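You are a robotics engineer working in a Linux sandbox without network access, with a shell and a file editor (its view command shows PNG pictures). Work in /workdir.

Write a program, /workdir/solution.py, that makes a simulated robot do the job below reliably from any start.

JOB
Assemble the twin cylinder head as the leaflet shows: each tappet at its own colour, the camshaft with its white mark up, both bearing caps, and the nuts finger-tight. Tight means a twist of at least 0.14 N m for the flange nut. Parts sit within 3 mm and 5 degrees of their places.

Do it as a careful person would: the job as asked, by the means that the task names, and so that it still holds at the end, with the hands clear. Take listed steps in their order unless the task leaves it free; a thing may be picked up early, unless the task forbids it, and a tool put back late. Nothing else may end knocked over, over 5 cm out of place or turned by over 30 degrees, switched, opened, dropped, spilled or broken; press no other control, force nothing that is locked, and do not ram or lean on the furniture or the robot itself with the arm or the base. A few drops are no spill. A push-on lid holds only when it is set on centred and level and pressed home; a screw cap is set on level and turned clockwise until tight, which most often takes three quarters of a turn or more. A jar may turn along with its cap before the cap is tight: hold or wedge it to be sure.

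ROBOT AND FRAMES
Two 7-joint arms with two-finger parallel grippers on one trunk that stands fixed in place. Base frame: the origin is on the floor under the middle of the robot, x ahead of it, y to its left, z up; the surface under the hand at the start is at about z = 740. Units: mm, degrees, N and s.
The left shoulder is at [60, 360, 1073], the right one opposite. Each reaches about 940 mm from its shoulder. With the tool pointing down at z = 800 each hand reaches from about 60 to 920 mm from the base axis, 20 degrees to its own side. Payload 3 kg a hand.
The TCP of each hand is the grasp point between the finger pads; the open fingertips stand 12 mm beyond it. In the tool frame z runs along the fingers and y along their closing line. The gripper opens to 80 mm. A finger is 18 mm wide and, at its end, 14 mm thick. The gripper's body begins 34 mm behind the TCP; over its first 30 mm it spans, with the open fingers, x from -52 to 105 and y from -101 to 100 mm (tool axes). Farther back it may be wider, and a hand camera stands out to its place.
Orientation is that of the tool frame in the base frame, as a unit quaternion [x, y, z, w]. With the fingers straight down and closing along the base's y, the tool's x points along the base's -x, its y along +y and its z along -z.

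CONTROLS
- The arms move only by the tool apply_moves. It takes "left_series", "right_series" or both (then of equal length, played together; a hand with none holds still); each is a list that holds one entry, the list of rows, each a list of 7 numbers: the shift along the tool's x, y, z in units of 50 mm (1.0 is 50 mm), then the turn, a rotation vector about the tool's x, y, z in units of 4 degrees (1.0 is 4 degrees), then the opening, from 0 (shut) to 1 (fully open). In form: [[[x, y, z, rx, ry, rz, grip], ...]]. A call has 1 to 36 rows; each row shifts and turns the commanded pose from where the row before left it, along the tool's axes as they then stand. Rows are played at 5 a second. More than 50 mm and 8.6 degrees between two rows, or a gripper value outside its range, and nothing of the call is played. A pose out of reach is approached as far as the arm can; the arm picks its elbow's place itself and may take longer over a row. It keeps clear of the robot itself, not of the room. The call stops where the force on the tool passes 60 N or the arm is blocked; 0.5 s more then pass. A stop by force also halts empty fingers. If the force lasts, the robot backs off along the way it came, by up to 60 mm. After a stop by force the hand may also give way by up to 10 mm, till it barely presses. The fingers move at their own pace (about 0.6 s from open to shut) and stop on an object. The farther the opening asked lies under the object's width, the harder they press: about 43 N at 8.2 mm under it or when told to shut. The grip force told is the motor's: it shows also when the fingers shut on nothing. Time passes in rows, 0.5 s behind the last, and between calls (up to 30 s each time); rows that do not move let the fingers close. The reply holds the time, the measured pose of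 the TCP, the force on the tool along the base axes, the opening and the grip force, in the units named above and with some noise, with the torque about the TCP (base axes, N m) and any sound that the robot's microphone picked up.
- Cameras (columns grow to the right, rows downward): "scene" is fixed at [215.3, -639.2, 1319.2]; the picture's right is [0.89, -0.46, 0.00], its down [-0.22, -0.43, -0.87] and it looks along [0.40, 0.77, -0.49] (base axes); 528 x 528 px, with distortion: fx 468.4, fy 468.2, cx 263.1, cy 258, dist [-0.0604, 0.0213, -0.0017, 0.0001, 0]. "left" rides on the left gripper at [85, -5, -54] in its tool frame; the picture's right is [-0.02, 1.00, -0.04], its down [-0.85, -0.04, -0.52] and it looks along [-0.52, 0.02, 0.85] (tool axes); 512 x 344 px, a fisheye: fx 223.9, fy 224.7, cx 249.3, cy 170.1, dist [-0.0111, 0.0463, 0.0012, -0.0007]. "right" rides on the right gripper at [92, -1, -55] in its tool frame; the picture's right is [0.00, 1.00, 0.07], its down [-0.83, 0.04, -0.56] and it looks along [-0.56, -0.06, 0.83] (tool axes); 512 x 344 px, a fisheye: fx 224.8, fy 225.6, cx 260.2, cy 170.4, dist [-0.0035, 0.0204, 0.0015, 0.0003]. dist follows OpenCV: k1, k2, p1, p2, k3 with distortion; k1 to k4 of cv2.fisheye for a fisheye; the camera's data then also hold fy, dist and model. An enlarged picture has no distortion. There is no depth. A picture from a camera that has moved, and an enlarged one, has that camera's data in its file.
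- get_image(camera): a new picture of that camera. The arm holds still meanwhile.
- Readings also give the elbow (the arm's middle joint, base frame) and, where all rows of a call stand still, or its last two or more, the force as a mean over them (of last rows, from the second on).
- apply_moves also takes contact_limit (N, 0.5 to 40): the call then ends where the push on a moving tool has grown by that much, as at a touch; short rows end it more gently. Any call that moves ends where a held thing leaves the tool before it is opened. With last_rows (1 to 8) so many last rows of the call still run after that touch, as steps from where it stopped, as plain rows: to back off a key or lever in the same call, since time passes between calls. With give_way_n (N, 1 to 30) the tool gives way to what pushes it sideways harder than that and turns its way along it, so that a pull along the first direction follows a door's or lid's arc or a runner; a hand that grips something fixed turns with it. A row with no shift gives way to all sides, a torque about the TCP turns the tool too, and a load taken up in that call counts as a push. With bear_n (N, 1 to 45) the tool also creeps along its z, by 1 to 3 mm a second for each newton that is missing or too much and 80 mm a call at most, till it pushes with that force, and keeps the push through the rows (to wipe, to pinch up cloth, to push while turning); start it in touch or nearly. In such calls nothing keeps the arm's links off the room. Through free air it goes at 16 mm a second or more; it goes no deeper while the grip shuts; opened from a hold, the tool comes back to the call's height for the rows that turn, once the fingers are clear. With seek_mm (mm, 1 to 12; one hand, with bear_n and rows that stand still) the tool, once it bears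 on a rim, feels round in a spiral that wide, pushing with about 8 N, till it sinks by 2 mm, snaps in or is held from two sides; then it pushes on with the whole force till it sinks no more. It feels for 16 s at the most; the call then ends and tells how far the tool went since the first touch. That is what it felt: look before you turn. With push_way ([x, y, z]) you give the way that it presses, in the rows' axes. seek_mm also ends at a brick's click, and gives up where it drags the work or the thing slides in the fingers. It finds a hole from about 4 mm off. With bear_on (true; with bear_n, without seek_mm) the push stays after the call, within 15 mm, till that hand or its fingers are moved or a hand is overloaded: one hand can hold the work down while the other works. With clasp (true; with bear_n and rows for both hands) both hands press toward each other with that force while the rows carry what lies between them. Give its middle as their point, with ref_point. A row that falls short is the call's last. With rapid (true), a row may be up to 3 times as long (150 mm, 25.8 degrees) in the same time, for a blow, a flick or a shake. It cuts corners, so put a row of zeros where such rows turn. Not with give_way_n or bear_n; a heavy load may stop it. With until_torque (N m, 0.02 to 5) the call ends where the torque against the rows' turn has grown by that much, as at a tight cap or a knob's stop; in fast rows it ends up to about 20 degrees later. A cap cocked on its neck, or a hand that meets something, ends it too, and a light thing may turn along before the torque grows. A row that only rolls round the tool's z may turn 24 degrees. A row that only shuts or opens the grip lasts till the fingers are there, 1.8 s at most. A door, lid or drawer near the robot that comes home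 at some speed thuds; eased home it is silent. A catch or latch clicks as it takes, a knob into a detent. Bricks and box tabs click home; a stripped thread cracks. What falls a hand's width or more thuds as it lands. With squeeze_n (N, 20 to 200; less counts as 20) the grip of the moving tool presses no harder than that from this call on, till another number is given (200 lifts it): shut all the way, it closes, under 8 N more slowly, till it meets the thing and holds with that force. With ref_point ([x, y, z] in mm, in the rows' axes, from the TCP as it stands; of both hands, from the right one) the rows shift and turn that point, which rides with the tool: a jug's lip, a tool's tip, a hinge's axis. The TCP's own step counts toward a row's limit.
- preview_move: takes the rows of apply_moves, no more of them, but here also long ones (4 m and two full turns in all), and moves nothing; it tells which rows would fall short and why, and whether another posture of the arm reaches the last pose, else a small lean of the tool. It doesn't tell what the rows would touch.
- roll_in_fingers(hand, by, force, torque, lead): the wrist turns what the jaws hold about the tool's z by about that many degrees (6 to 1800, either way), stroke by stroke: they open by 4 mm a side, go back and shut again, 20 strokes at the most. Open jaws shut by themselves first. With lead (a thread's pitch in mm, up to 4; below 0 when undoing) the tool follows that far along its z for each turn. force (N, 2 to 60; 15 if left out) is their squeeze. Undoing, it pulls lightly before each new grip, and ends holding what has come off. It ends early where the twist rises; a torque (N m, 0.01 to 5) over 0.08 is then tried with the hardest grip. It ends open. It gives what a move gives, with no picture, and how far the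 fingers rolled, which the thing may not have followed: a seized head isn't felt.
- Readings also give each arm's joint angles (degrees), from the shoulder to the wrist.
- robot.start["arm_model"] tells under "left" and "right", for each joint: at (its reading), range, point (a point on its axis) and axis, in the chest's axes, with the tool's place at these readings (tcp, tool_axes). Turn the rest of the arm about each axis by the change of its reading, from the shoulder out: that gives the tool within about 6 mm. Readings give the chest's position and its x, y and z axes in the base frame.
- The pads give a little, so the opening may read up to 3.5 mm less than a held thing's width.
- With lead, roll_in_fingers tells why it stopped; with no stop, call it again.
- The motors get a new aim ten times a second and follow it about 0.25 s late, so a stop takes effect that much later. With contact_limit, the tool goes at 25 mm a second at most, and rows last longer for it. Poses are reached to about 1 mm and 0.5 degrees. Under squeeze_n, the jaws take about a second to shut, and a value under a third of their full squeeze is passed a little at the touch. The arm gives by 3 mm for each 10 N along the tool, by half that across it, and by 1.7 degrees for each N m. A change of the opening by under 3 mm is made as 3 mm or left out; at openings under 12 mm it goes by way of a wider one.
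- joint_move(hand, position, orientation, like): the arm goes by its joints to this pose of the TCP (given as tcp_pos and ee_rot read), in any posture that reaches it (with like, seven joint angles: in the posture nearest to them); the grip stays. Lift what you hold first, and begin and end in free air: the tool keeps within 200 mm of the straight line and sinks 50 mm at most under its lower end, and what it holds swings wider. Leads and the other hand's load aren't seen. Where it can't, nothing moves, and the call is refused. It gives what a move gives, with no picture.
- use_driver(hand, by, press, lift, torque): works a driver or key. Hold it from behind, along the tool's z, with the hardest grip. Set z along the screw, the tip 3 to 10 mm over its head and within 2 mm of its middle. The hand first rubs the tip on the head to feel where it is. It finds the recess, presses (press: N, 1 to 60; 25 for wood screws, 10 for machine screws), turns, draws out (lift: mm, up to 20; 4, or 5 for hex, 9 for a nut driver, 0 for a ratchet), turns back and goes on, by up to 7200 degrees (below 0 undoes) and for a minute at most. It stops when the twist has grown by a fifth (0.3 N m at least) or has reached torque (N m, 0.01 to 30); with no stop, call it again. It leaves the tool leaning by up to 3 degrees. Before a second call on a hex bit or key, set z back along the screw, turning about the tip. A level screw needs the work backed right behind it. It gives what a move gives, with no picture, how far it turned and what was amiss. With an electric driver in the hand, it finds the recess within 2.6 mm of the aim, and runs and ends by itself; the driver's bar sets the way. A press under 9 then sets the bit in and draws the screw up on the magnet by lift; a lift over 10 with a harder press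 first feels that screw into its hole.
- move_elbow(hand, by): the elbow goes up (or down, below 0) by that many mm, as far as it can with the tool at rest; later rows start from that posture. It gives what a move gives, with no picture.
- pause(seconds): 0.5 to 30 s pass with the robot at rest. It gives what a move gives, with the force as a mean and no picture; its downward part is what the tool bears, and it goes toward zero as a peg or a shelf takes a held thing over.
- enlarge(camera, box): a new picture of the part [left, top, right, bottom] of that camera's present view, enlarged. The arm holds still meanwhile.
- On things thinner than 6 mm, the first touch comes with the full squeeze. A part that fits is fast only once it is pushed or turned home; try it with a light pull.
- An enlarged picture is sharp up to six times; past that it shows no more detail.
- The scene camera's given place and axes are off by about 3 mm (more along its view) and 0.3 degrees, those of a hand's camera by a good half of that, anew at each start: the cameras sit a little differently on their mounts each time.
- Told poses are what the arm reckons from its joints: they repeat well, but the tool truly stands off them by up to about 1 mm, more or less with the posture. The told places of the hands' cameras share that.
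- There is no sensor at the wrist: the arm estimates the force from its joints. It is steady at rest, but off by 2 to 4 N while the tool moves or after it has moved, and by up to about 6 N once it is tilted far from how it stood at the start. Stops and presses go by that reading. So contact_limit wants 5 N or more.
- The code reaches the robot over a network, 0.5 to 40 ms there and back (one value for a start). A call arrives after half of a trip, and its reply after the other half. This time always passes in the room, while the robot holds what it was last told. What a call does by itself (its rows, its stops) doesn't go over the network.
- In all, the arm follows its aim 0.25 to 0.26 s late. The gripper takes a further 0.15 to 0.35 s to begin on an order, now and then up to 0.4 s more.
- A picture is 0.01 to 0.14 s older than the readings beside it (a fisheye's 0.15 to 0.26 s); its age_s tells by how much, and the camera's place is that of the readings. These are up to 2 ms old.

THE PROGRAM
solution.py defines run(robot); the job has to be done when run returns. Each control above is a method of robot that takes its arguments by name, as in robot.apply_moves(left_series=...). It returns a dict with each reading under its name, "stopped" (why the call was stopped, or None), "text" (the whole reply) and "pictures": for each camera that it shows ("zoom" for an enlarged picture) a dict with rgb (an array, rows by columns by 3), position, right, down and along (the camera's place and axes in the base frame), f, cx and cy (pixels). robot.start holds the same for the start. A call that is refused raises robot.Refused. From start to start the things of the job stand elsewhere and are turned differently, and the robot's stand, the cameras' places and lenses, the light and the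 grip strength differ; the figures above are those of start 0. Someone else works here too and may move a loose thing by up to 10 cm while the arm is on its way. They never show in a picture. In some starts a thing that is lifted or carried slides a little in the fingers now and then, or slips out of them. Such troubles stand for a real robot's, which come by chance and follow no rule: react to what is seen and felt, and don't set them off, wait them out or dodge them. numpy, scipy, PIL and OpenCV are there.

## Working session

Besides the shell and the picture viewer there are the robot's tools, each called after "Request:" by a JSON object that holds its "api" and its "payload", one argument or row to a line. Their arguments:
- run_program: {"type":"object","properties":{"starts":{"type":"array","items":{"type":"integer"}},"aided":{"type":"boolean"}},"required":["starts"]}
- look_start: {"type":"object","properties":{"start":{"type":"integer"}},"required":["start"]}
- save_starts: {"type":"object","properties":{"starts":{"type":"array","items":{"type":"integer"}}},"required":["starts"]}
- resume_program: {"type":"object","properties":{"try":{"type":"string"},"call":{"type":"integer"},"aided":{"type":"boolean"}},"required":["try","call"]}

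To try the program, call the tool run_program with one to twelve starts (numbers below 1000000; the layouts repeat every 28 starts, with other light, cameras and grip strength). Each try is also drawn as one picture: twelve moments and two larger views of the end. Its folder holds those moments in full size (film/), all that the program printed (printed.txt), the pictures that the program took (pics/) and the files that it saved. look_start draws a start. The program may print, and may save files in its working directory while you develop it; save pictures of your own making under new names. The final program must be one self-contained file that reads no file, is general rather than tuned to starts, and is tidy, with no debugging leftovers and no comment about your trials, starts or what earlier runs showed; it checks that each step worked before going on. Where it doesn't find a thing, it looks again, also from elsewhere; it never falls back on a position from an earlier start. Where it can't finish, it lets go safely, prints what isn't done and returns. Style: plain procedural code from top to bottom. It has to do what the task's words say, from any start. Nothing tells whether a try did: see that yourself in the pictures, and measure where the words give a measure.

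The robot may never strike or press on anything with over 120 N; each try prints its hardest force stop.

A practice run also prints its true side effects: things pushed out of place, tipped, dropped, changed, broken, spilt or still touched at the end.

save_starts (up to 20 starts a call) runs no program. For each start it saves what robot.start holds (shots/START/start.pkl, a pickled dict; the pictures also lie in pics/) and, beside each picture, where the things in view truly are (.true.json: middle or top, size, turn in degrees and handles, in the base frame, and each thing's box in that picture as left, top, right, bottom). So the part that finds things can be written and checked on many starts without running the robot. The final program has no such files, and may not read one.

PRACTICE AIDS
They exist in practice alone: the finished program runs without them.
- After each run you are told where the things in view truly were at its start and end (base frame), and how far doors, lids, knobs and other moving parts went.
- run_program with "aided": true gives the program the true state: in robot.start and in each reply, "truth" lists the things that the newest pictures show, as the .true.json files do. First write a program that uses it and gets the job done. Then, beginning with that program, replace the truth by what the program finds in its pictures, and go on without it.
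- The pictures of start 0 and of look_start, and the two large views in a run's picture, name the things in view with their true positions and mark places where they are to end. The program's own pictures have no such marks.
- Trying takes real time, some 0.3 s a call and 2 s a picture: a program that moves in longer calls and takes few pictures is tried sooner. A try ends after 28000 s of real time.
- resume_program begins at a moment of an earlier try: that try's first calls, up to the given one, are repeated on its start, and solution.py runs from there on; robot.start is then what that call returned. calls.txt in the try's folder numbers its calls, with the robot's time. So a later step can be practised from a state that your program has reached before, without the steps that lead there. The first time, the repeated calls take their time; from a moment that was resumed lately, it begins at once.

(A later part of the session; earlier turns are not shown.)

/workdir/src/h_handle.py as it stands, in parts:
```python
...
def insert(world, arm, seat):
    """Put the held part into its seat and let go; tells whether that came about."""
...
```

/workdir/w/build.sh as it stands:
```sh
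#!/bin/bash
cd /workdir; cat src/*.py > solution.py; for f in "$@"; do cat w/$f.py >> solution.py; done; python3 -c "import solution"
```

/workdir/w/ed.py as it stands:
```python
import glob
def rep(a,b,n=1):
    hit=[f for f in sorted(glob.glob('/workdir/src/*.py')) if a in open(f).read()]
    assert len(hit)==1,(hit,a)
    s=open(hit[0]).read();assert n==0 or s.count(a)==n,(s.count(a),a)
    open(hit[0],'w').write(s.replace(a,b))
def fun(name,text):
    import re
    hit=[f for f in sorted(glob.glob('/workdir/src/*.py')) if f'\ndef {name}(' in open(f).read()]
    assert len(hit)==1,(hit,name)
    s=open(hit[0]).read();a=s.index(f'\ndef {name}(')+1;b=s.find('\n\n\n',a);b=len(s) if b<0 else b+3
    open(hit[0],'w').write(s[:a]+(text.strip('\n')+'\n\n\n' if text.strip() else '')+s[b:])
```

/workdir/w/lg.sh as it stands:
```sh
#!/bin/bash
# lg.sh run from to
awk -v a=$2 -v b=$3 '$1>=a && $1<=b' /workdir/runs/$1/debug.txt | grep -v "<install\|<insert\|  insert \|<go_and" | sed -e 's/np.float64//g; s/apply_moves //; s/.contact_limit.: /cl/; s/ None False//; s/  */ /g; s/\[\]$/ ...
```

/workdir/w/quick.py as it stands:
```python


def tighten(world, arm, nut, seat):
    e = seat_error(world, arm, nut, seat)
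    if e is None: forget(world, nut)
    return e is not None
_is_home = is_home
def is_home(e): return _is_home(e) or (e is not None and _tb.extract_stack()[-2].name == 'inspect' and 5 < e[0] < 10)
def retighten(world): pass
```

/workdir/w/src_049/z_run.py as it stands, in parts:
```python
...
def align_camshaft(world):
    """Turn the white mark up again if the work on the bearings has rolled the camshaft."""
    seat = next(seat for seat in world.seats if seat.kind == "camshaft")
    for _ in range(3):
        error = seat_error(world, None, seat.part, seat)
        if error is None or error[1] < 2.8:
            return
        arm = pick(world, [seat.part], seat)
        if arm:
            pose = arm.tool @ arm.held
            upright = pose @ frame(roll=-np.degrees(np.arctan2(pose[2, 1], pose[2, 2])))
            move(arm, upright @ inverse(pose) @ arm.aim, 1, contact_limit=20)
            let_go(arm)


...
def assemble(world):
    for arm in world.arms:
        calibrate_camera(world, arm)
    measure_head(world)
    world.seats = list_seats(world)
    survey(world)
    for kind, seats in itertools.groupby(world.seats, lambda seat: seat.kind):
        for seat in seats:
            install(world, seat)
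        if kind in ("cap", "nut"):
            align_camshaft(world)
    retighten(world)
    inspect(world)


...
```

Request:
{"api": "run_program", "payload": {
  "starts": [101,33,37,34,35,38,39,42],
  "aided": true
}}

```text
start 101: the program ran to its end; ended at 958 s after 444 calls; force stops 0; side effects: none; picture: runs/052_start101/film.png
truly, at the start (base frame, mm): red tappet middle [554.0, 160.0, 757.0], turned -3.0 degrees; yellow tappet middle [765.0, 292.0, 757.0], turned 55.0 degrees; green tappet middle [593.0, 265.0, 757.0], turned -156.0 degrees; blue tappet middle [791.0, 226.0, 757.0], turned 156.0 degrees; camshaft middle [545.0, -5.0, 776.0], turned -95.0 degrees; bearing cap middle [591.0, -214.0, 753.0], turned -157.0 degrees; bearing cap middle [776.0, -347.0, 753.0], turned -48.0 degrees; flange nut middle [728.0, -208.0, 751.0], turned -3.0 degrees; flange nut middle [618.0, -372.0, 751.0], turned -54.0 degrees; flange nut middle [626.0, -319.0, 751.0], turned -100.0 degrees; flange nut middle [551.0, -383.0, 751.0], turned -66.0 degrees
truly, at the end (base frame, mm): red tappet middle [728.0, 25.0, 834.0], turned -36.0 degrees; yellow tappet middle [725.0, -14.0, 834.0], turned 50.0 degrees; green tappet middle [721.0, -53.0, 834.0], turned -161.0 degrees; blue tappet middle [718.0, -92.0, 834.0], turned 122.0 degrees; camshaft middle [724.0, -20.0, 861.0], turned -95.0 degrees; bearing cap middle [591.0, -214.0, 753.0], turned -157.0 degrees; bearing cap middle [776.0, -347.0, 753.0], turned -48.0 degrees; flange nut middle [728.0, -208.0, 751.0], turned -3.0 degrees; flange nut middle [618.0, -372.0, 751.0], turned -54.0 degrees; flange nut middle [626.0, -319.0, 751.0], turned -100.0 degrees; flange nut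 middle [551.0, -383.0, 751.0], turned -66.0 degrees
OK 0 236
OK 1 440
TRUE tap4 1.3/0 cam1 0.5/1 cap2 256.2/0 nut4 321.8/0
real 1156 cpu 240 line_up@165 line_up@185 line_up@205 line_up@283 line_up@303 line_up@323 line_up@342 line_up@362 line_up@383 line_up@403

start 33: the program ran to its end; ended at 815 s after 408 calls; force stops 0; side effects: none; picture: runs/052_start33/film.png
truly, at the start (base frame, mm): red tappet middle [500.0, 197.0, 745.0], turned -166.0 degrees; yellow tappet middle [624.0, 120.0, 745.0], turned -79.0 degrees; green tappet middle [570.0, 198.0, 745.0], turned 159.0 degrees; blue tappet middle [379.0, 214.0, 745.0], turned 101.0 degrees; camshaft middle [399.0, -58.0, 767.0], turned -97.0 degrees; bearing cap middle [574.0, -330.0, 741.0], turned 150.0 degrees; bearing cap middle [495.0, -452.0, 741.0], turned -35.0 degrees; flange nut middle [433.0, -193.0, 739.0], turned 155.0 degrees; flange nut middle [309.0, -325.0, 739.0], turned 114.0 degrees; flange nut middle [330.0, -246.0, 739.0], turned -23.0 degrees; flange nut middle [379.0, -264.0, 739.0], turned 177.0 degrees; leaflet middle [848.0, -157.0, 874.0], turned -83.0 degrees
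truly, at the end (base frame, mm): red tappet middle [584.0, -31.0, 828.0], turned -85.0 degrees; yellow tappet middle [579.0, -73.0, 828.0], turned -86.0 degrees; green tappet middle [573.0, -115.0, 828.0], turned 165.0 degrees; blue tappet middle [568.0, -158.0, 828.0], turned -55.0 degrees; camshaft middle [578.0, -79.0, 857.0], turned -97.0 degrees; bearing cap middle [574.0, -330.0, 741.0], turned 150.0 degrees; bearing cap middle [495.0, -452.0, 741.0], turned -35.0 degrees; flange nut middle [404.0, -203.0, 739.0], turned 166.0 degrees; flange nut middle [309.0, -325.0, 739.0], turned 114.0 degrees; flange nut middle [330.0, -246.0, 739.0], turned -23.0 degrees; flange nut middle [379.0, -264.0, 739.0], turned 177.0 degrees
A tappet has slipped out of the fingers.
A tappet has slipped out of the fingers.
OK 0 252
OK 1 404
TRUE tap4 2.1/0 cam1 1.7/1 cap2 294.0/0 nut4 299.1/0
real 1032 cpu 199 travel@121 measure_held@121 line_up@121 line_up@133 travel@135 line_up@147 line_up@221 line_up@367

start 37: the program ran to its end; ended at 577 s after 334 calls; force stops 0; side effects: none; picture: runs/052_start37/film.png
truly, at the start (base frame, mm): red tappet middle [655.0, 565.0, 746.0], turned 36.0 degrees; yellow tappet middle [557.0, 436.0, 746.0], turned 13.0 degrees; green tappet middle [423.0, 512.0, 746.0], turned -14.0 degrees; blue tappet middle [410.0, 453.0, 746.0], turned 158.0 degrees; camshaft middle [503.0, 236.0, 765.0], turned -77.0 degrees; bearing cap middle [609.0, 81.0, 742.0], turned 15.0 degrees; bearing cap middle [712.0, -12.0, 742.0], turned 84.0 degrees; flange nut middle [482.0, 60.0, 740.0], turned -150.0 degrees; flange nut middle [512.0, -3.0, 740.0], turned -131.0 degrees; flange nut middle [580.0, -19.0, 740.0], turned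 -35.0 degrees; flange nut middle [525.0, -144.0, 740.0], turned -124.0 degrees
truly, at the end (base frame, mm): red tappet middle [669.0, 319.0, 822.0], turned 12.0 degrees; yellow tappet middle [678.0, 280.0, 822.0], turned -21.0 degrees; green tappet middle [686.0, 243.0, 822.0], turned -16.0 degrees; blue tappet middle [694.0, 205.0, 822.0], turned 110.0 degrees; camshaft middle [679.0, 274.0, 848.0], turned -77.0 degrees; bearing cap middle [609.0, 81.0, 742.0], turned 15.0 degrees; bearing cap middle [712.0, -12.0, 742.0], turned 84.0 degrees; flange nut middle [482.0, 60.0, 740.0], turned -150.0 degrees; flange nut middle [512.0, -3.0, 740.0], turned -131.0 degrees; flange nut middle [580.0, -19.0, 740.0], turned -35.0 degrees; flange nut middle [525.0, -144.0, 740.0], turned -124.0 degrees
A tappet has slipped out of the fingers.
A tappet does not show where it was seen before.
OK 0 200
A camshaft has slipped out of the fingers.
A camshaft has slipped out of the fingers.
OK 1 330
TRUE tap4 1.8/0 cam1 1.0/0 cap2 216.8/0 nut4 368.7/0
real 774 cpu 130 travel@66 measure_held@66 line_up@66 measure_held@97 measure_held@97 pick@99 look_again@102 pick@102 travel@212 travel@304 measure_held@304 line_up@304

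start 34: the program ran to its end; ended at 732 s after 398 calls; force stops 0; side effects: none; picture: runs/052_start34/film.png
truly, at the start (base frame, mm): red tappet middle [780.0, -272.0, 752.0], turned 90.0 degrees; yellow tappet middle [569.0, -9.0, 752.0], turned 68.0 degrees; green tappet middle [791.0, -195.0, 752.0], turned 70.0 degrees; blue tappet middle [644.0, -62.0, 752.0], turned -143.0 degrees; camshaft middle [469.0, -277.0, 772.0], turned -121.0 degrees; bearing cap middle [398.0, -475.0, 748.0], turned -78.0 degrees; bearing cap middle [469.0, -644.0, 748.0], turned -102.0 degrees; flange nut middle [297.0, -478.0, 746.0], turned -70.0 degrees; flange nut middle [291.0, -588.0, 746.0], turned -98.0 degrees; flange nut middle [544.0, -589.0, 746.0], turned 43.0 degrees; flange nut middle [469.0, -605.0, 746.0], turned -55.0 degrees
truly, at the end (base frame, mm): red tappet middle [647.0, -330.0, 830.0], turned 74.0 degrees; yellow tappet middle [626.0, -365.0, 830.0], turned 67.0 degrees; green tappet middle [606.0, -399.0, 830.0], turned 75.0 degrees; blue tappet middle [585.0, -433.0, 830.0], turned -145.0 degrees; camshaft middle [624.0, -370.0, 857.0], turned -121.0 degrees; bearing cap middle [398.0, -475.0, 748.0], turned -78.0 degrees; bearing cap middle [469.0, -644.0, 748.0], turned -102.0 degrees; flange nut middle [297.0, -478.0, 746.0], turned -70.0 degrees; flange nut middle [291.0, -588.0, 746.0], turned -98.0 degrees; flange nut middle [544.0, -589.0, 746.0], turned 43.0 degrees; flange nut middle [469.0, -605.0, 746.0], turned -55.0 degrees
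OK 0 185
OK 1 394
TRUE tap4 3.0/0 cam1 1.8/1 cap2 236.9/0 nut4 318.7/0
real 982 cpu 190 line_up@248 line_up@267 line_up@288 line_up@311 pick@330 line_up@340 line_up@361

start 35: the program ran to its end; ended at 531 s after 289 calls; force stops 0; side effects: none; picture: runs/052_start35/film.png
truly, at the start (base frame, mm): red tappet middle [747.0, 303.0, 744.0], turned -12.0 degrees; yellow tappet middle [664.0, 363.0, 744.0], turned -150.0 degrees; green tappet middle [587.0, 248.0, 744.0], turned 165.0 degrees; blue tappet middle [520.0, 221.0, 744.0], turned -64.0 degrees; camshaft middle [544.0, 23.0, 766.0], turned -95.0 degrees; bearing cap middle [782.0, -264.0, 740.0], turned 121.0 degrees; bearing cap middle [528.0, -358.0, 740.0], turned 116.0 degrees; flange nut middle [498.0, -235.0, 738.0], turned 77.0 degrees; flange nut middle [609.0, -405.0, 738.0], turned 87.0 degrees; flange nut middle [671.0, -279.0, 738.0], turned 99.0 degrees; flange nut middle [622.0, -340.0, 738.0], turned 107.0 degrees
truly, at the end (base frame, mm): red tappet middle [728.0, 55.0, 829.0], turned -108.0 degrees; yellow tappet middle [724.0, 12.0, 829.0], turned -135.0 degrees; green tappet middle [720.0, -31.0, 829.0], turned 160.0 degrees; blue tappet middle [716.0, -74.0, 829.0], turned -70.0 degrees; camshaft middle [723.0, 7.0, 858.0], turned -95.0 degrees; bearing cap middle [782.0, -264.0, 740.0], turned 121.0 degrees; bearing cap middle [528.0, -358.0, 740.0], turned 116.0 degrees; flange nut middle [498.0, -235.0, 738.0], turned 77.0 degrees; flange nut middle [609.0, -405.0, 738.0], turned 87.0 degrees; flange nut middle [671.0, -279.0, 738.0], turned 99.0 degrees; flange nut middle [622.0, -340.0, 738.0], turned 107.0 degrees
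OK 0 167
OK 1 285
TRUE tap4 1.5/0 cam1 1.0/1 cap2 333.0/0 nut4 338.8/0
real 718 cpu 103 measure_held@248 measure_held@250 line_up@250

start 38: the program ran to its end; ended at 740 s after 413 calls; force stops 0; side effects: none; picture: runs/052_start38/film.png
truly, at the start (base frame, mm): red tappet middle [554.0, 349.0, 744.0], turned 35.0 degrees; yellow tappet middle [449.0, 336.0, 744.0], turned 22.0 degrees; green tappet middle [649.0, 387.0, 744.0], turned -120.0 degrees; blue tappet middle [485.0, 431.0, 744.0], turned -36.0 degrees; camshaft middle [550.0, 158.0, 764.0], turned -76.0 degrees; bearing cap middle [668.0, -9.0, 741.0], turned -172.0 degrees; bearing cap middle [815.0, -201.0, 741.0], turned 5.0 degrees; flange nut middle [721.0, -155.0, 739.0], turned -148.0 degrees; flange nut middle [547.0, -78.0, 739.0], turned 61.0 degrees; flange nut middle [522.0, 13.0, 739.0], turned -77.0 degrees; flange nut middle [677.0, -116.0, 739.0], turned -107.0 degrees
truly, at the end (base frame, mm): red tappet middle [714.0, 244.0, 820.0], turned 111.0 degrees; yellow tappet middle [723.0, 207.0, 820.0], turned 20.0 degrees; green tappet middle [733.0, 169.0, 820.0], turned -126.0 degrees; blue tappet middle [742.0, 131.0, 820.0], turned -83.0 degrees; camshaft middle [725.0, 201.0, 846.0], turned -76.0 degrees; bearing cap middle [668.0, -9.0, 741.0], turned -172.0 degrees; bearing cap middle [815.0, -201.0, 741.0], turned 5.0 degrees; flange nut middle [721.0, -155.0, 739.0], turned -148.0 degrees; flange nut middle [547.0, -78.0, 739.0], turned 61.0 degrees; flange nut middle [522.0, 13.0, 739.0], turned -77.0 degrees; flange nut middle [677.0, -116.0, 739.0], turned -107.0 degrees
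OK 0 205
OK 1 409
TRUE tap4 2.1/0 cam1 2.3/1 cap2 325.9/0 nut4 278.7/0
real 994 cpu 191 line_up@170 pick@249

start 39: the program ran to its end; ended at 1053 s after 531 calls; force stops 0; side effects: none; picture: runs/052_start39/film.png
truly, at the start (base frame, mm): red tappet middle [524.0, 570.0, 747.0], turned -78.0 degrees; yellow tappet middle [467.0, 392.0, 747.0], turned 48.0 degrees; green tappet middle [391.0, 526.0, 747.0], turned -149.0 degrees; blue tappet middle [299.0, 614.0, 747.0], turned 173.0 degrees; camshaft middle [424.0, 245.0, 766.0], turned -77.0 degrees; bearing cap middle [684.0, 93.0, 743.0], turned 41.0 degrees; bearing cap middle [747.0, 4.0, 743.0], turned -27.0 degrees; flange nut middle [491.0, 32.0, 742.0], turned -33.0 degrees; flange nut middle [442.0, -23.0, 742.0], turned 64.0 degrees; flange nut middle [494.0, 162.0, 742.0], turned -95.0 degrees; flange nut middle [613.0, -12.0, 742.0], turned 63.0 degrees
truly, at the end (base frame, mm): red tappet middle [590.0, 326.0, 819.0], turned 159.0 degrees; yellow tappet middle [598.0, 290.0, 819.0], turned 45.0 degrees; green tappet middle [606.0, 253.0, 819.0], turned -150.0 degrees; blue tappet middle [614.0, 217.0, 819.0], turned 156.0 degrees; camshaft middle [599.0, 285.0, 845.0], turned -77.0 degrees; bearing cap middle [684.0, 93.0, 743.0], turned 41.0 degrees; bearing cap middle [747.0, 4.0, 743.0], turned -27.0 degrees; flange nut middle [491.0, 32.0, 742.0], turned -33.0 degrees; flange nut middle [442.0, -23.0, 742.0], turned 64.0 degrees; flange nut middle [475.0, 168.0, 742.0], turned -122.0 degrees; flange nut middle [613.0, -12.0, 742.0], turned 63.0 degrees
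A camshaft has slipped out of the fingers.
OK 0 406
OK 1 527
TRUE tap4 1.9/0 cam1 2.3/5 cap2 247.5/0 nut4 283.0/0
real 1259 cpu 267 line_up@155 travel@157 line_up@173 line_up@194 line_up@215 line_up@236 pick@255 line_up@270 line_up@289 line_up@310 line_up@331 line_up@353 line_up@374 line_up@451 line_up@472 line_up@493

start 42: the program ran to its end; ended at 980 s after 481 calls; force stops 0; side effects: none; picture: runs/052_start42/film.png
truly, at the start (base frame, mm): red tappet middle [628.0, 159.0, 757.0], turned 151.0 degrees; yellow tappet middle [671.0, 271.0, 757.0], turned 75.0 degrees; green tappet middle [483.0, 373.0, 757.0], turned -170.0 degrees; blue tappet middle [510.0, 173.0, 757.0], turned 100.0 degrees; camshaft middle [426.0, -59.0, 766.0], turned -64.0 degrees; bearing cap middle [639.0, -264.0, 753.0], turned 104.0 degrees; bearing cap middle [622.0, -362.0, 753.0], turned 138.0 degrees; flange nut middle [495.0, -249.0, 751.0], turned 4.0 degrees; flange nut middle [503.0, -372.0, 751.0], turned -24.0 degrees; flange nut middle [509.0, -201.0, 751.0], turned 140.0 degrees; flange nut middle [357.0, -230.0, 751.0], turned -118.0 degrees
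truly, at the end (base frame, mm): red tappet middle [604.0, 7.0, 835.0], turned 107.0 degrees; yellow tappet middle [598.0, -32.0, 835.0], turned 73.0 degrees; green tappet middle [593.0, -72.0, 835.0], turned -178.0 degrees; blue tappet middle [587.0, -112.0, 835.0], turned 138.0 degrees; camshaft middle [598.0, -38.0, 863.0], turned -98.0 degrees; bearing cap middle [639.0, -264.0, 753.0], turned 104.0 degrees; bearing cap middle [622.0, -362.0, 753.0], turned 138.0 degrees; flange nut middle [495.0, -249.0, 751.0], turned 4.0 degrees; flange nut middle [503.0, -372.0, 751.0], turned -24.0 degrees; flange nut middle [509.0, -201.0, 751.0], turned 140.0 degrees; flange nut middle [357.0, -230.0, 751.0], turned -118.0 degrees
OK 0 363
OK 1 477
TRUE tap4 2.3/0 cam1 0.9/0 cap2 250.5/0 nut4 273.5/0
real 1202 cpu 256 line_up@206 line_up@225 line_up@245 line_up@265 line_up@285 line_up@306 line_up@326 line_up@443
```

```bash
cd /workdir; for r in runs/052_*; do echo $r $(grep "seat_error.*camshaft" $r/debug.txt | sed 's/.*-> //; s/\[.*//' | tr '\n' ' ') $(grep -o "cam1 [^ ]*" $r/printed.txt); done; w/lg.sh 052_start39 505 527 200 | sed 's/False None//' | tail -22; for r in runs/049_*; do echo $r $(grep "seat_error.*camshaft" $r/debug.txt | sed 's/.*-> //; s/\[.*//' | tr '\n' ' '); done
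```

```text
runs/052_start101 (-0.35,0.52) (-0.08,1.16) cam1 0.5/1
runs/052_start33 (0.32,0.60) (0.21,1.19) cam1 1.7/1
runs/052_start34 (-0.08,1.03) (0.10,1.27) cam1 1.8/1
runs/052_start35 (-0.27,2.09) (-0.17,0.99) cam1 1.0/1
runs/052_start37 (-0.01,0.44) (0.03,0.92) cam1 1.0/0
runs/052_start38 (0.02,0.80) (-0.26,1.88) cam1 2.3/1
runs/052_start39 (0.40,4.14) (0.02,4.36) cam1 2.3/5
runs/052_start42 (-0.25,0.87) (0.17,0.47) cam1 0.9/0
 506 1015 look_again left {camshaft P([424. 233. 764.3] y-77.6 t63.0) } -> True 
 507 1015 plan_grip ({camshaft P([426. 233.3 764.7] y-77.9 t64.1) }) seat -> left P([422. 232.5 770.7] y-77.6 t145.9) w29.3 c12.6 
 508 1018 travel left P([389.2 225.2 820.4] y-77.6 t145.9) -> True 
 510 1023 shut 19.0 50.7
 512 1023 refit camshaft 0.60 (([-0.81,-0.01,0.18]),([-1.83,-0.12,2.7]))
 512 1023 measure_held left -> True 
 512 1023 <pick -> left [2.5s]
 512 1023 line_up left seat
 514 1031 travel left P([604. 273.5 875.7] y-77.6 t146.5) -> True 
 516 1031 refit camshaft 0.59 (([0.01,-0.07,-0.09]),([-0.42,-0.14,0.58]))
 516 1031 measure_held left -> True 
 517 1031 head off [ 0.27 -0.46 0.51] [-0.03 0.05 -0.01] [(0.59)]
 521 1036 <line_up -> P([604.4 273. 849.7] y-77.6 t145.6) [1.1s]
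 521 1036 lower_in left seat P([604.4 273. 849.7] y-77.6 t145.6)
 522 1038 <lower_in -> True 
 524 1042 sits_well left {camshaft P([600.8 271.7 844.9] y-77.6 t0.1) } seat
 524 1042 go_and_see [ 600.57 271.43 1103.87] [600.57 271.43 843.87]
 526 1046 travel left P([ 660.7 267.4 1020.4] y-0.0 t156.0) -> True 
 527 1046 fit_camshaft P([600.6 271.4 843.9] y-77.6 t0.1) -> (P([601.3 272.3 843.9] y-76.9 t4.3),0.48) [2.0s]
 527 1046 refit camshaft 0.48 (([0.71,0.86,0.02]),([0.04,0.11,-0.01]))
 527 1046 seat_error left {camshaft P([600.8 271.7 844.9] y-77.6 t0.1) } seat -> (0.02,4.36) [2.3s]
 527 1046 <sits_well -> True [2.3s]
runs/049_start224 (-0.33,0.27) (-0.27,0.28) (-0.37,0.33) (-0.03,0.10)
runs/049_start225 (-0.01,0.78) (0.00,0.66) (-0.13,0.72) (0.20,0.84)
runs/049_start226 (0.03,1.02) (0.43,1.04) (0.40,0.90) (0.10,0.62)
runs/049_start227 (0.06,1.26) (0.06,1.37) (0.02,1.27) (0.21,1.38)
runs/049_start228 (-0.01,1.41) (0.14,0.50) (-0.05,0.77) (0.17,1.24)
runs/049_start229 (0.37,1.13) (0.22,0.97) (0.40,1.09) (0.24,1.01)
runs/049_start230
runs/049_start231 (-0.01,0.52) (-0.15,0.23) (-0.12,0.22) (-0.19,0.20)
runs/049_start232 (-0.01,0.24) (0.06,0.39) (0.07,0.54) (-0.03,0.52)
runs/049_start233 (-0.06,0.68) (-0.09,0.96) (-0.14,0.71) (0.18,0.53)
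runs/049_start234 (-0.03,1.00) (-0.13,0.63) (0.06,0.88) (0.24,1.10)
runs/049_start235 (0.27,1.08) (0.25,0.87) (0.25,0.88) (0.02,1.05)
```

```bash
cd /workdir; python3 - <<'E'
import sys; sys.path.insert(0,'w')
from ed import *
rep('''        if kind in ("cap", "nut"):
            align_camshaft''','''        if kind != "tappet":
            align_camshaft''')
rep('''"""Turn the white mark up again if the work on the bearings has rolled the camshaft."""''','''"""Turn the white mark up again if the camshaft has rolled in its bearings."""''')
E
w/build.sh debug quick; sed -i 's/5 < e\[0\] < 10/3 < e[0] < 10/' w/quick.py; w/build.sh debug quick
```

```text
(no output)
```

Request:
{"api": "run_program", "payload": {
  "starts": [236,237,238,239,240,241,242,243,244,245,246,247],
  "aided": true
}}

```text
start 236: the program ran to its end; ended at 599 s after 366 calls; force stops 0; side effects: none; picture: runs/053_start236/film.png
truly, at the start (base frame, mm): red tappet middle [474.0, 358.0, 759.0], turned 154.0 degrees; yellow tappet middle [400.0, 287.0, 759.0], turned 122.0 degrees; green tappet middle [443.0, 271.0, 759.0], turned -99.0 degrees; blue tappet middle [614.0, 357.0, 759.0], turned 177.0 degrees; camshaft middle [440.0, 58.0, 779.0], turned -90.0 degrees; bearing cap middle [693.0, -176.0, 755.0], turned -121.0 degrees; bearing cap middle [696.0, -244.0, 755.0], turned 70.0 degrees; flange nut middle [422.0, -154.0, 753.0], turned -61.0 degrees; flange nut middle [499.0, -136.0, 753.0], turned 98.0 degrees; flange nut middle [588.0, -245.0, 753.0], turned -53.0 degrees; flange nut middle [460.0, -213.0, 753.0], turned -67.0 degrees
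truly, at the end (base frame, mm): red tappet middle [620.0, 102.0, 836.0], turned -12.0 degrees; yellow tappet middle [620.0, 63.0, 836.0], turned 121.0 degrees; green tappet middle [620.0, 24.0, 836.0], turned -104.0 degrees; blue tappet middle [620.0, -15.0, 836.0], turned 148.0 degrees; camshaft middle [620.0, 58.0, 862.0], turned -90.0 degrees; bearing cap middle [619.0, -50.0, 871.0], turned -90.0 degrees; bearing cap middle [620.0, 136.0, 871.0], turned 90.0 degrees; flange nut middle [593.0, 136.0, 895.0], turned -60.0 degrees; flange nut middle [648.0, 136.0, 895.0], turned 104.0 degrees; flange nut middle [647.0, -50.0, 895.0], turned -60.0 degrees; flange nut middle [592.0, -49.0, 895.0], turned -61.0 degrees
A tappet has slipped out of the fingers.
A tappet was laid down for a new grip.
A nut does not show where it was seen before.
The cylinder head is assembled.
TRUE tap4 0.7/0 cam1 0.9/1 cap2 0.9/0 nut4 8.1/0
real 840 cpu 128 travel@76 measure_held@76 line_up@76 line_up@89 measure_held@293 measure_held@293 pick@295 look_again@298 pick@298

start 237: the program ran to its end; ended at 529 s after 309 calls; force stops 0; side effects: none; picture: runs/053_start237/film.png
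truly, at the start (base frame, mm): red tappet middle [667.0, 328.0, 759.0], turned -40.0 degrees; yellow tappet middle [573.0, 332.0, 759.0], turned -65.0 degrees; green tappet middle [539.0, 519.0, 759.0], turned -96.0 degrees; blue tappet middle [484.0, 288.0, 759.0], turned 35.0 degrees; camshaft middle [513.0, 92.0, 778.0], turned -89.0 degrees; bearing cap middle [877.0, -140.0, 755.0], turned 91.0 degrees; bearing cap middle [767.0, -288.0, 755.0], turned 178.0 degrees; flange nut middle [473.0, -80.0, 754.0], turned 179.0 degrees; flange nut middle [461.0, -117.0, 754.0], turned -114.0 degrees; flange nut middle [593.0, -115.0, 754.0], turned 10.0 degrees; flange nut middle [634.0, -363.0, 754.0], turned -118.0 degrees
truly, at the end (base frame, mm): red tappet middle [693.0, 137.0, 832.0], turned -131.0 degrees; yellow tappet middle [693.0, 99.0, 832.0], turned -65.0 degrees; green tappet middle [694.0, 63.0, 832.0], turned -95.0 degrees; blue tappet middle [694.0, 26.0, 832.0], turned 33.0 degrees; camshaft middle [693.0, 94.0, 857.0], turned -89.0 degrees; bearing cap middle [694.0, -7.0, 865.0], turned 91.0 degrees; bearing cap middle [693.0, 170.0, 865.0], turned -90.0 degrees; flange nut middle [667.0, 169.0, 888.0], turned -179.0 degrees; flange nut middle [719.0, 170.0, 888.0], turned -119.0 degrees; flange nut middle [721.0, -7.0, 888.0], turned 16.0 degrees; flange nut middle [669.0, -7.0, 888.0], turned -120.0 degrees
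The cylinder head is assembled.
TRUE tap4 1.1/0 cam1 1.3/0 cap2 0.9/0 nut4 8.4/0
real 693 cpu 93

start 238: the program ran to its end; ended at 718 s after 409 calls; force stops 0; side effects: none; picture: runs/053_start238/film.png
truly, at the start (base frame, mm): red tappet middle [628.0, 159.0, 757.0], turned 151.0 degrees; yellow tappet middle [671.0, 271.0, 757.0], turned 75.0 degrees; green tappet middle [483.0, 373.0, 757.0], turned -170.0 degrees; blue tappet middle [510.0, 173.0, 757.0], turned 100.0 degrees; camshaft middle [436.0, -54.0, 766.0], turned -65.0 degrees; bearing cap middle [639.0, -264.0, 753.0], turned 104.0 degrees; bearing cap middle [622.0, -362.0, 753.0], turned 138.0 degrees; flange nut middle [495.0, -249.0, 751.0], turned 4.0 degrees; flange nut middle [503.0, -372.0, 751.0], turned -24.0 degrees; flange nut middle [509.0, -201.0, 751.0], turned 140.0 degrees; flange nut middle [357.0, -230.0, 751.0], turned -118.0 degrees
truly, at the end (base frame, mm): red tappet middle [604.0, 7.0, 835.0], turned 112.0 degrees; yellow tappet middle [598.0, -32.0, 835.0], turned 82.0 degrees; green tappet middle [593.0, -72.0, 835.0], turned -162.0 degrees; blue tappet middle [587.0, -112.0, 835.0], turned -76.0 degrees; camshaft middle [597.0, -39.0, 863.0], turned -98.0 degrees; bearing cap middle [582.0, -146.0, 872.0], turned 82.0 degrees; bearing cap middle [609.0, 42.0, 872.0], turned 82.0 degrees; flange nut middle [581.0, 46.0, 895.0], turned 7.0 degrees; flange nut middle [636.0, 38.0, 895.0], turned 7.0 degrees; flange nut middle [555.0, -143.0, 895.0], turned -179.0 degrees; flange nut middle [610.0, -150.0, 895.0], turned -113.0 degrees
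A tappet has slipped out of the fingers.
A tappet was laid down for a new grip.
A tappet was laid down for a new grip.
A tappet was laid down for a new grip.
A camshaft was laid down for a new grip.
The cylinder head is assembled.
TRUE tap4 1.8/0 cam1 1.5/0 cap2 1.8/0 nut4 7.4/0
real 917 cpu 147 travel@125 measure_held@125 line_up@125 line_up@137 line_up@154 line_up@181 line_up@219

start 239: the program ran to its end; ended at 473 s after 305 calls; force stops 0; side effects: none; picture: runs/053_start239/film.png
truly, at the start (base frame, mm): red tappet middle [508.0, 413.0, 743.0], turned 70.0 degrees; yellow tappet middle [399.0, 308.0, 743.0], turned -100.0 degrees; green tappet middle [645.0, 506.0, 743.0], turned 143.0 degrees; blue tappet middle [459.0, 398.0, 743.0], turned 9.0 degrees; camshaft middle [412.0, 133.0, 762.0], turned -92.0 degrees; bearing cap middle [654.0, -120.0, 739.0], turned 107.0 degrees; bearing cap middle [537.0, -120.0, 739.0], turned 39.0 degrees; flange nut middle [379.0, -59.0, 737.0], turned 135.0 degrees; flange nut middle [485.0, -73.0, 737.0], turned 36.0 degrees; flange nut middle [413.0, -143.0, 737.0], turned -58.0 degrees; flange nut middle [373.0, -204.0, 737.0], turned -80.0 degrees
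truly, at the end (base frame, mm): red tappet middle [593.0, 172.0, 817.0], turned -22.0 degrees; yellow tappet middle [592.0, 134.0, 817.0], turned -102.0 degrees; green tappet middle [591.0, 96.0, 817.0], turned 141.0 degrees; blue tappet middle [589.0, 58.0, 817.0], turned -37.0 degrees; camshaft middle [592.0, 128.0, 842.0], turned -92.0 degrees; bearing cap middle [589.0, 25.0, 851.0], turned 88.0 degrees; bearing cap middle [593.0, 205.0, 851.0], turned 89.0 degrees; flange nut middle [567.0, 206.0, 874.0], turned 133.0 degrees; flange nut middle [620.0, 204.0, 874.0], turned 28.0 degrees; flange nut middle [562.0, 26.0, 874.0], turned -62.0 degrees; flange nut middle [615.0, 24.0, 874.0], turned -77.0 degrees
The cylinder head is assembled.
TRUE tap4 1.5/0 cam1 1.3/0 cap2 1.7/0 nut4 8.4/0
real 716 cpu 97

start 240: the program ran to its end; ended at 645 s after 345 calls; force stops 0; side effects: none; picture: runs/053_start240/film.png
truly, at the start (base frame, mm): red tappet middle [775.0, 194.0, 750.0], turned -134.0 degrees; yellow tappet middle [658.0, 39.0, 750.0], turned -130.0 degrees; green tappet middle [663.0, 213.0, 750.0], turned 37.0 degrees; blue tappet middle [764.0, 126.0, 750.0], turned -142.0 degrees; camshaft middle [583.0, -26.0, 769.0], turned -104.0 degrees; bearing cap middle [727.0, -265.0, 746.0], turned -37.0 degrees; bearing cap middle [804.0, -363.0, 746.0], turned 148.0 degrees; flange nut middle [502.0, -111.0, 744.0], turned -3.0 degrees; flange nut middle [630.0, -377.0, 744.0], turned 85.0 degrees; flange nut middle [693.0, -235.0, 744.0], turned -150.0 degrees; flange nut middle [523.0, -210.0, 744.0], turned -110.0 degrees
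truly, at the end (base frame, mm): red tappet middle [768.0, -29.0, 824.0], turned 122.0 degrees; yellow tappet middle [759.0, -66.0, 824.0], turned -69.0 degrees; green tappet middle [750.0, -102.0, 824.0], turned -7.0 degrees; blue tappet middle [740.0, -139.0, 824.0], turned -64.0 degrees; camshaft middle [758.0, -71.0, 849.0], turned -104.0 degrees; bearing cap middle [776.0, 3.0, 858.0], turned -105.0 degrees; bearing cap middle [732.0, -171.0, 858.0], turned 75.0 degrees; flange nut middle [758.0, -178.0, 879.0], turned 0.0 degrees; flange nut middle [802.0, -4.0, 879.0], turned 165.0 degrees; flange nut middle [706.0, -164.0, 879.0], turned -150.0 degrees; flange nut middle [751.0, 9.0, 879.0], turned -90.0 degrees
A tappet was laid down for a new grip.
The cylinder head is assembled.
TRUE tap4 1.2/0 cam1 0.8/0 cap2 1.2/0 nut4 6.1/0
real 862 cpu 142 travel@86 line_up@136

start 241: the program ran to its end; ended at 538 s after 316 calls; force stops 0; side effects: none; picture: runs/053_start241/film.png
truly, at the start (base frame, mm): red tappet middle [554.0, 160.0, 757.0], turned -3.0 degrees; yellow tappet middle [765.0, 291.0, 757.0], turned 55.0 degrees; green tappet middle [593.0, 265.0, 757.0], turned -156.0 degrees; blue tappet middle [791.0, 225.0, 757.0], turned 156.0 degrees; camshaft middle [545.0, -5.0, 776.0], turned -95.0 degrees; bearing cap middle [591.0, -214.0, 753.0], turned -157.0 degrees; bearing cap middle [776.0, -348.0, 753.0], turned -48.0 degrees; flange nut middle [728.0, -208.0, 751.0], turned -3.0 degrees; flange nut middle [618.0, -372.0, 751.0], turned -54.0 degrees; flange nut middle [626.0, -319.0, 751.0], turned -100.0 degrees; flange nut middle [551.0, -383.0, 751.0], turned -66.0 degrees; leaflet middle [971.0, -14.0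, 867.0], turned -100.0 degrees
truly, at the end (base frame, mm): red tappet middle [728.0, 25.0, 834.0], turned -42.0 degrees; yellow tappet middle [725.0, -14.0, 834.0], turned 52.0 degrees; green tappet middle [721.0, -54.0, 834.0], turned -161.0 degrees; blue tappet middle [718.0, -93.0, 834.0], turned 122.0 degrees; camshaft middle [724.0, -20.0, 861.0], turned -95.0 degrees; bearing cap middle [731.0, 60.0, 870.0], turned 84.0 degrees; bearing cap middle [715.0, -127.0, 870.0], turned -95.0 degrees; flange nut middle [743.0, -129.0, 892.0], turned -5.0 degrees; flange nut middle [704.0, 62.0, 892.0], turned -20.0 degrees; flange nut middle [688.0, -125.0, 892.0], turned -94.0 degrees; flange nut middle [759.0, 57.0, 892.0], turned -20.0 degrees
The cylinder head is assembled.
TRUE tap4 1.1/0 cam1 1.9/1 cap2 1.8/0 nut4 7.4/0
real 732 cpu 99

start 242: the program ran to its end; ended at 547 s after 336 calls; force stops 0; side effects: none; picture: runs/053_start242/film.png
truly, at the start (base frame, mm): red tappet middle [486.0, 215.0, 759.0], turned -104.0 degrees; yellow tappet middle [389.0, 383.0, 759.0], turned 165.0 degrees; green tappet middle [443.0, 133.0, 759.0], turned 146.0 degrees; blue tappet middle [379.0, 128.0, 759.0], turned 97.0 degrees; camshaft middle [399.0, -47.0, 777.0], turned -94.0 degrees; bearing cap middle [488.0, -238.0, 755.0], turned 115.0 degrees; bearing cap middle [418.0, -465.0, 755.0], turned -141.0 degrees; flange nut middle [409.0, -365.0, 753.0], turned 0.0 degrees; flange nut middle [483.0, -322.0, 753.0], turned 65.0 degrees; flange nut middle [388.0, -305.0, 753.0], turned -165.0 degrees; flange nut middle [516.0, -382.0, 753.0], turned 157.0 degrees
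truly, at the end (base frame, mm): red tappet middle [581.0, -15.0, 832.0], turned -17.0 degrees; yellow tappet middle [579.0, -53.0, 832.0], turned 106.0 degrees; green tappet middle [576.0, -90.0, 832.0], turned 141.0 degrees; blue tappet middle [574.0, -127.0, 832.0], turned 64.0 degrees; camshaft middle [578.0, -58.0, 857.0], turned -94.0 degrees; bearing cap middle [583.0, 18.0, 866.0], turned 86.0 degrees; bearing cap middle [571.0, -159.0, 866.0], turned -94.0 degrees; flange nut middle [598.0, -161.0, 888.0], turned 11.0 degrees; flange nut middle [546.0, -158.0, 888.0], turned 57.0 degrees; flange nut middle [557.0, 19.0, 888.0], turned -169.0 degrees; flange nut middle [609.0, 16.0, 888.0], turned -169.0 degrees
A nut has slipped out of the fingers.
A nut has slipped out of the fingers.
The cylinder head is assembled.
TRUE tap4 1.6/0 cam1 1.2/0 cap2 1.5/0 nut4 8.0/0
real 779 cpu 119 travel@231 measure_held@231 line_up@231 travel@285 measure_held@285 line_up@285

start 243: the program ran to its end; ended at 499 s after 315 calls; force stops 0; side effects: none; picture: runs/053_start243/film.png
truly, at the start (base frame, mm): red tappet middle [581.0, -11.0, 760.0], turned 17.0 degrees; yellow tappet middle [667.0, -45.0, 760.0], turned -130.0 degrees; green tappet middle [720.0, 70.0, 760.0], turned 55.0 degrees; blue tappet middle [586.0, 94.0, 760.0], turned 84.0 degrees; camshaft middle [522.0, -169.0, 779.0], turned -104.0 degrees; bearing cap middle [549.0, -521.0, 756.0], turned 17.0 degrees; bearing cap middle [558.0, -625.0, 756.0], turned 64.0 degrees; flange nut middle [443.0, -412.0, 754.0], turned 74.0 degrees; flange nut middle [411.0, -461.0, 754.0], turned -159.0 degrees; flange nut middle [558.0, -383.0, 754.0], turned 34.0 degrees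; flange nut middle [484.0, -476.0, 754.0], turned 141.0 degrees
truly, at the end (base frame, mm): red tappet middle [707.0, -171.0, 835.0], turned 78.0 degrees; yellow tappet middle [697.0, -208.0, 835.0], turned -124.0 degrees; green tappet middle [687.0, -246.0, 835.0], turned -53.0 degrees; blue tappet middle [678.0, -283.0, 835.0], turned 55.0 degrees; camshaft middle [696.0, -215.0, 862.0], turned -104.0 degrees; bearing cap middle [715.0, -138.0, 870.0], turned 76.0 degrees; bearing cap middle [669.0, -316.0, 870.0], turned 76.0 degrees; flange nut middle [689.0, -132.0, 892.0], turned 75.0 degrees; flange nut middle [644.0, -309.0, 892.0], turned -164.0 degrees; flange nut middle [696.0, -323.0, 892.0], turned 31.0 degrees; flange nut middle [741.0, -145.0, 892.0], turned 166.0 degrees
A tappet does not show where it was seen before.
The cylinder head is assembled.
TRUE tap4 1.9/0 cam1 3.2/0 cap2 2.2/0 nut4 8.0/0
real 722 cpu 102 look_again@104 pick@104

start 244: the program ran to its end; ended at 562 s after 330 calls; force stops 0; side effects: none; picture: runs/053_start244/film.png
truly, at the start (base frame, mm): red tappet middle [484.0, 466.0, 749.0], turned 44.0 degrees; yellow tappet middle [599.0, 622.0, 749.0], turned 161.0 degrees; green tappet middle [592.0, 486.0, 749.0], turned 67.0 degrees; blue tappet middle [476.0, 396.0, 749.0], turned -35.0 degrees; camshaft middle [544.0, 202.0, 770.0], turned -85.0 degrees; bearing cap middle [682.0, -61.0, 744.0], turned -59.0 degrees; bearing cap middle [881.0, -159.0, 744.0], turned 11.0 degrees; flange nut middle [582.0, -74.0, 742.0], turned 97.0 degrees; flange nut middle [519.0, -153.0, 742.0], turned 134.0 degrees; flange nut middle [568.0, 38.0, 742.0], turned -103.0 degrees; flange nut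 middle [552.0, -49.0, 742.0], turned -176.0 degrees
truly, at the end (base frame, mm): red tappet middle [719.0, 267.0, 832.0], turned -42.0 degrees; yellow tappet middle [723.0, 225.0, 832.0], turned 165.0 degrees; green tappet middle [727.0, 182.0, 832.0], turned 72.0 degrees; blue tappet middle [730.0, 139.0, 832.0], turned -30.0 degrees; camshaft middle [723.0, 218.0, 861.0], turned -85.0 degrees; bearing cap middle [715.0, 304.0, 871.0], turned -84.0 degrees; bearing cap middle [734.0, 102.0, 871.0], turned -84.0 degrees; flange nut middle [764.0, 105.0, 897.0], turned 95.0 degrees; flange nut middle [686.0, 302.0, 897.0], turned 141.0 degrees; flange nut middle [745.0, 307.0, 897.0], turned -100.0 degrees; flange nut middle [704.0, 99.0, 897.0], turned -175.0 degrees
A nut does not show where it was seen before.
The cylinder head is assembled.
TRUE tap4 1.5/0 cam1 0.5/0 cap2 1.0/0 nut4 8.3/0
real 754 cpu 101 measure_held@186 measure_held@187 pick@189 measure_held@260 measure_held@260 pick@262 look_again@284 pick@284

start 245: the program ran to its end; ended at 1068 s after 582 calls; force stops 0; side effects: none; picture: runs/053_start245/film.png
truly, at the start (base frame, mm): red tappet middle [565.0, 402.0, 749.0], turned 52.0 degrees; yellow tappet middle [452.0, 227.0, 749.0], turned -46.0 degrees; green tappet middle [573.0, 346.0, 749.0], turned -97.0 degrees; blue tappet middle [583.0, 229.0, 749.0], turned -154.0 degrees; camshaft middle [495.0, 67.0, 769.0], turned -90.0 degrees; bearing cap middle [629.0, -187.0, 745.0], turned 98.0 degrees; bearing cap middle [698.0, -332.0, 745.0], turned 102.0 degrees; flange nut middle [552.0, -123.0, 743.0], turned 178.0 degrees; flange nut middle [462.0, -175.0, 743.0], turned 159.0 degrees; flange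 nut middle [486.0, -125.0, 743.0], turned 58.0 degrees; flange nut middle [519.0, -293.0, 743.0], turned -41.0 degrees
truly, at the end (base frame, mm): red tappet middle [675.0, 114.0, 828.0], turned -70.0 degrees; yellow tappet middle [675.0, 74.0, 828.0], turned -45.0 degrees; green tappet middle [675.0, 34.0, 828.0], turned -98.0 degrees; blue tappet middle [675.0, -7.0, 828.0], turned 169.0 degrees; camshaft middle [675.0, 67.0, 856.0], turned -90.0 degrees; bearing cap middle [675.0, 150.0, 866.0], turned -90.0 degrees; bearing cap middle [675.0, -42.0, 866.0], turned 90.0 degrees; flange nut middle [703.0, -43.0, 891.0], turned -149.0 degrees; flange nut middle [703.0, 150.0, 891.0], turned 164.0 degrees; flange nut middle [646.0, -43.0, 891.0], turned 60.0 degrees; flange nut middle [646.0, 150.0, 891.0], turned 179.0 degrees
A tappet has slipped out of the fingers.
A tappet was laid down for a new grip.
A tappet has slipped out of the fingers.
A tappet has slipped out of the fingers.
A tappet was laid down for a new grip.
A tappet was laid down for a new grip.
A tappet has slipped out of the fingers.
A tappet was laid down for a new grip.
A camshaft has slipped out of the fingers.
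A camshaft was laid down for a new grip.
A cap does not show where it was seen before.
A nut has slipped out of the fingers.
A nut has slipped out of the fingers.
A nut was laid down for a new grip.
The cylinder head is assembled.
TRUE tap4 1.8/0 cam1 1.2/1 cap2 2.3/0 nut4 9.6/0
real 1238 cpu 239 travel@69 measure_held@69 line_up@69 line_up@82 line_up@103 travel@105 line_up@117 travel@119 line_up@131 line_up@148 travel@227 measure_held@227 line_up@227 line_up@239 travel@278 measure_held@278 line_up@278 line_up@292 sits_well@335 look_again@375 pick@375 travel@452 measure_held@452 line_up@452 travel@467 measure_held@467 line_up@467 line_up@502

start 246: the program ran to its end; ended at 808 s after 429 calls; force stops 0; side effects: none; picture: runs/053_start246/film.png
truly, at the start (base frame, mm): red tappet middle [694.0, 114.0, 760.0], turned 90.0 degrees; yellow tappet middle [578.0, 258.0, 760.0], turned 142.0 degrees; green tappet middle [488.0, 219.0, 760.0], turned 169.0 degrees; blue tappet middle [569.0, 143.0, 760.0], turned 83.0 degrees; camshaft middle [509.0, -45.0, 768.0], turned -107.0 degrees; bearing cap middle [617.0, -440.0, 756.0], turned -161.0 degrees; bearing cap middle [566.0, -519.0, 756.0], turned 29.0 degrees; flange nut middle [458.0, -342.0, 754.0], turned -19.0 degrees; flange nut middle [399.0, -425.0, 754.0], turned 86.0 degrees; flange nut middle [564.0, -341.0, 754.0], turned -27.0 degrees; flange nut middle [515.0, -501.0, 754.0], turned -88.0 degrees
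truly, at the end (base frame, mm): red tappet middle [653.0, -78.0, 837.0], turned -9.0 degrees; yellow tappet middle [647.0, -117.0, 837.0], turned 149.0 degrees; green tappet middle [642.0, -157.0, 837.0], turned -152.0 degrees; blue tappet middle [636.0, -195.0, 837.0], turned 144.0 degrees; camshaft middle [646.0, -124.0, 864.0], turned -98.0 degrees; bearing cap middle [631.0, -230.0, 873.0], turned -97.0 degrees; bearing cap middle [658.0, -44.0, 873.0], turned 81.0 degrees; flange nut middle [631.0, -40.0, 897.0], turned 6.0 degrees; flange nut middle [603.0, -226.0, 897.0], turned 81.0 degrees; flange nut middle [686.0, -48.0, 897.0], turned -9.0 degrees; flange nut middle [658.0, -234.0, 897.0], turned -83.0 degrees
The cylinder head is assembled.
TRUE tap4 1.1/0 cam1 1.3/2 cap2 1.2/0 nut4 8.6/0
real 1010 cpu 178 pick@144 pick@208 pick@218 pick@235

start 247: the program ran to its end; ended at 487 s after 306 calls; force stops 0; side effects: none; picture: runs/053_start247/film.png
truly, at the start (base frame, mm): red tappet middle [404.0, 496.0, 746.0], turned 105.0 degrees; yellow tappet middle [472.0, 468.0, 746.0], turned 176.0 degrees; green tappet middle [435.0, 611.0, 746.0], turned -66.0 degrees; blue tappet middle [577.0, 485.0, 746.0], turned -21.0 degrees; camshaft middle [422.0, 196.0, 765.0], turned -80.0 degrees; bearing cap middle [646.0, -25.0, 742.0], turned 46.0 degrees; bearing cap middle [760.0, -73.0, 742.0], turned -85.0 degrees; flange nut middle [468.0, 47.0, 740.0], turned -136.0 degrees; flange nut middle [447.0, -122.0, 740.0], turned -24.0 degrees; flange nut middle [480.0, 156.0, 740.0], turned -71.0 degrees; flange nut middle [525.0, 2.0, 740.0], turned -96.0 degrees
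truly, at the end (base frame, mm): red tappet middle [591.0, 272.0, 822.0], turned -13.0 degrees; yellow tappet middle [598.0, 234.0, 822.0], turned 172.0 degrees; green tappet middle [605.0, 196.0, 822.0], turned -71.0 degrees; blue tappet middle [612.0, 158.0, 822.0], turned -26.0 degrees; camshaft middle [599.0, 228.0, 848.0], turned -80.0 degrees; bearing cap middle [585.0, 305.0, 857.0], turned 101.0 degrees; bearing cap middle [619.0, 125.0, 857.0], turned -80.0 degrees; flange nut middle [592.0, 120.0, 878.0], turned -140.0 degrees; flange nut middle [612.0, 310.0, 878.0], turned -20.0 degrees; flange nut middle [559.0, 300.0, 878.0], turned -64.0 degrees; flange nut middle [645.0, 130.0, 878.0], turned -95.0 degrees
A nut has slipped out of the fingers.
The cylinder head is assembled.
TRUE tap4 1.4/0 cam1 1.6/0 cap2 2.5/0 nut4 6.7/0
real 708 cpu 101 travel@199 measure_held@199 line_up@199
```

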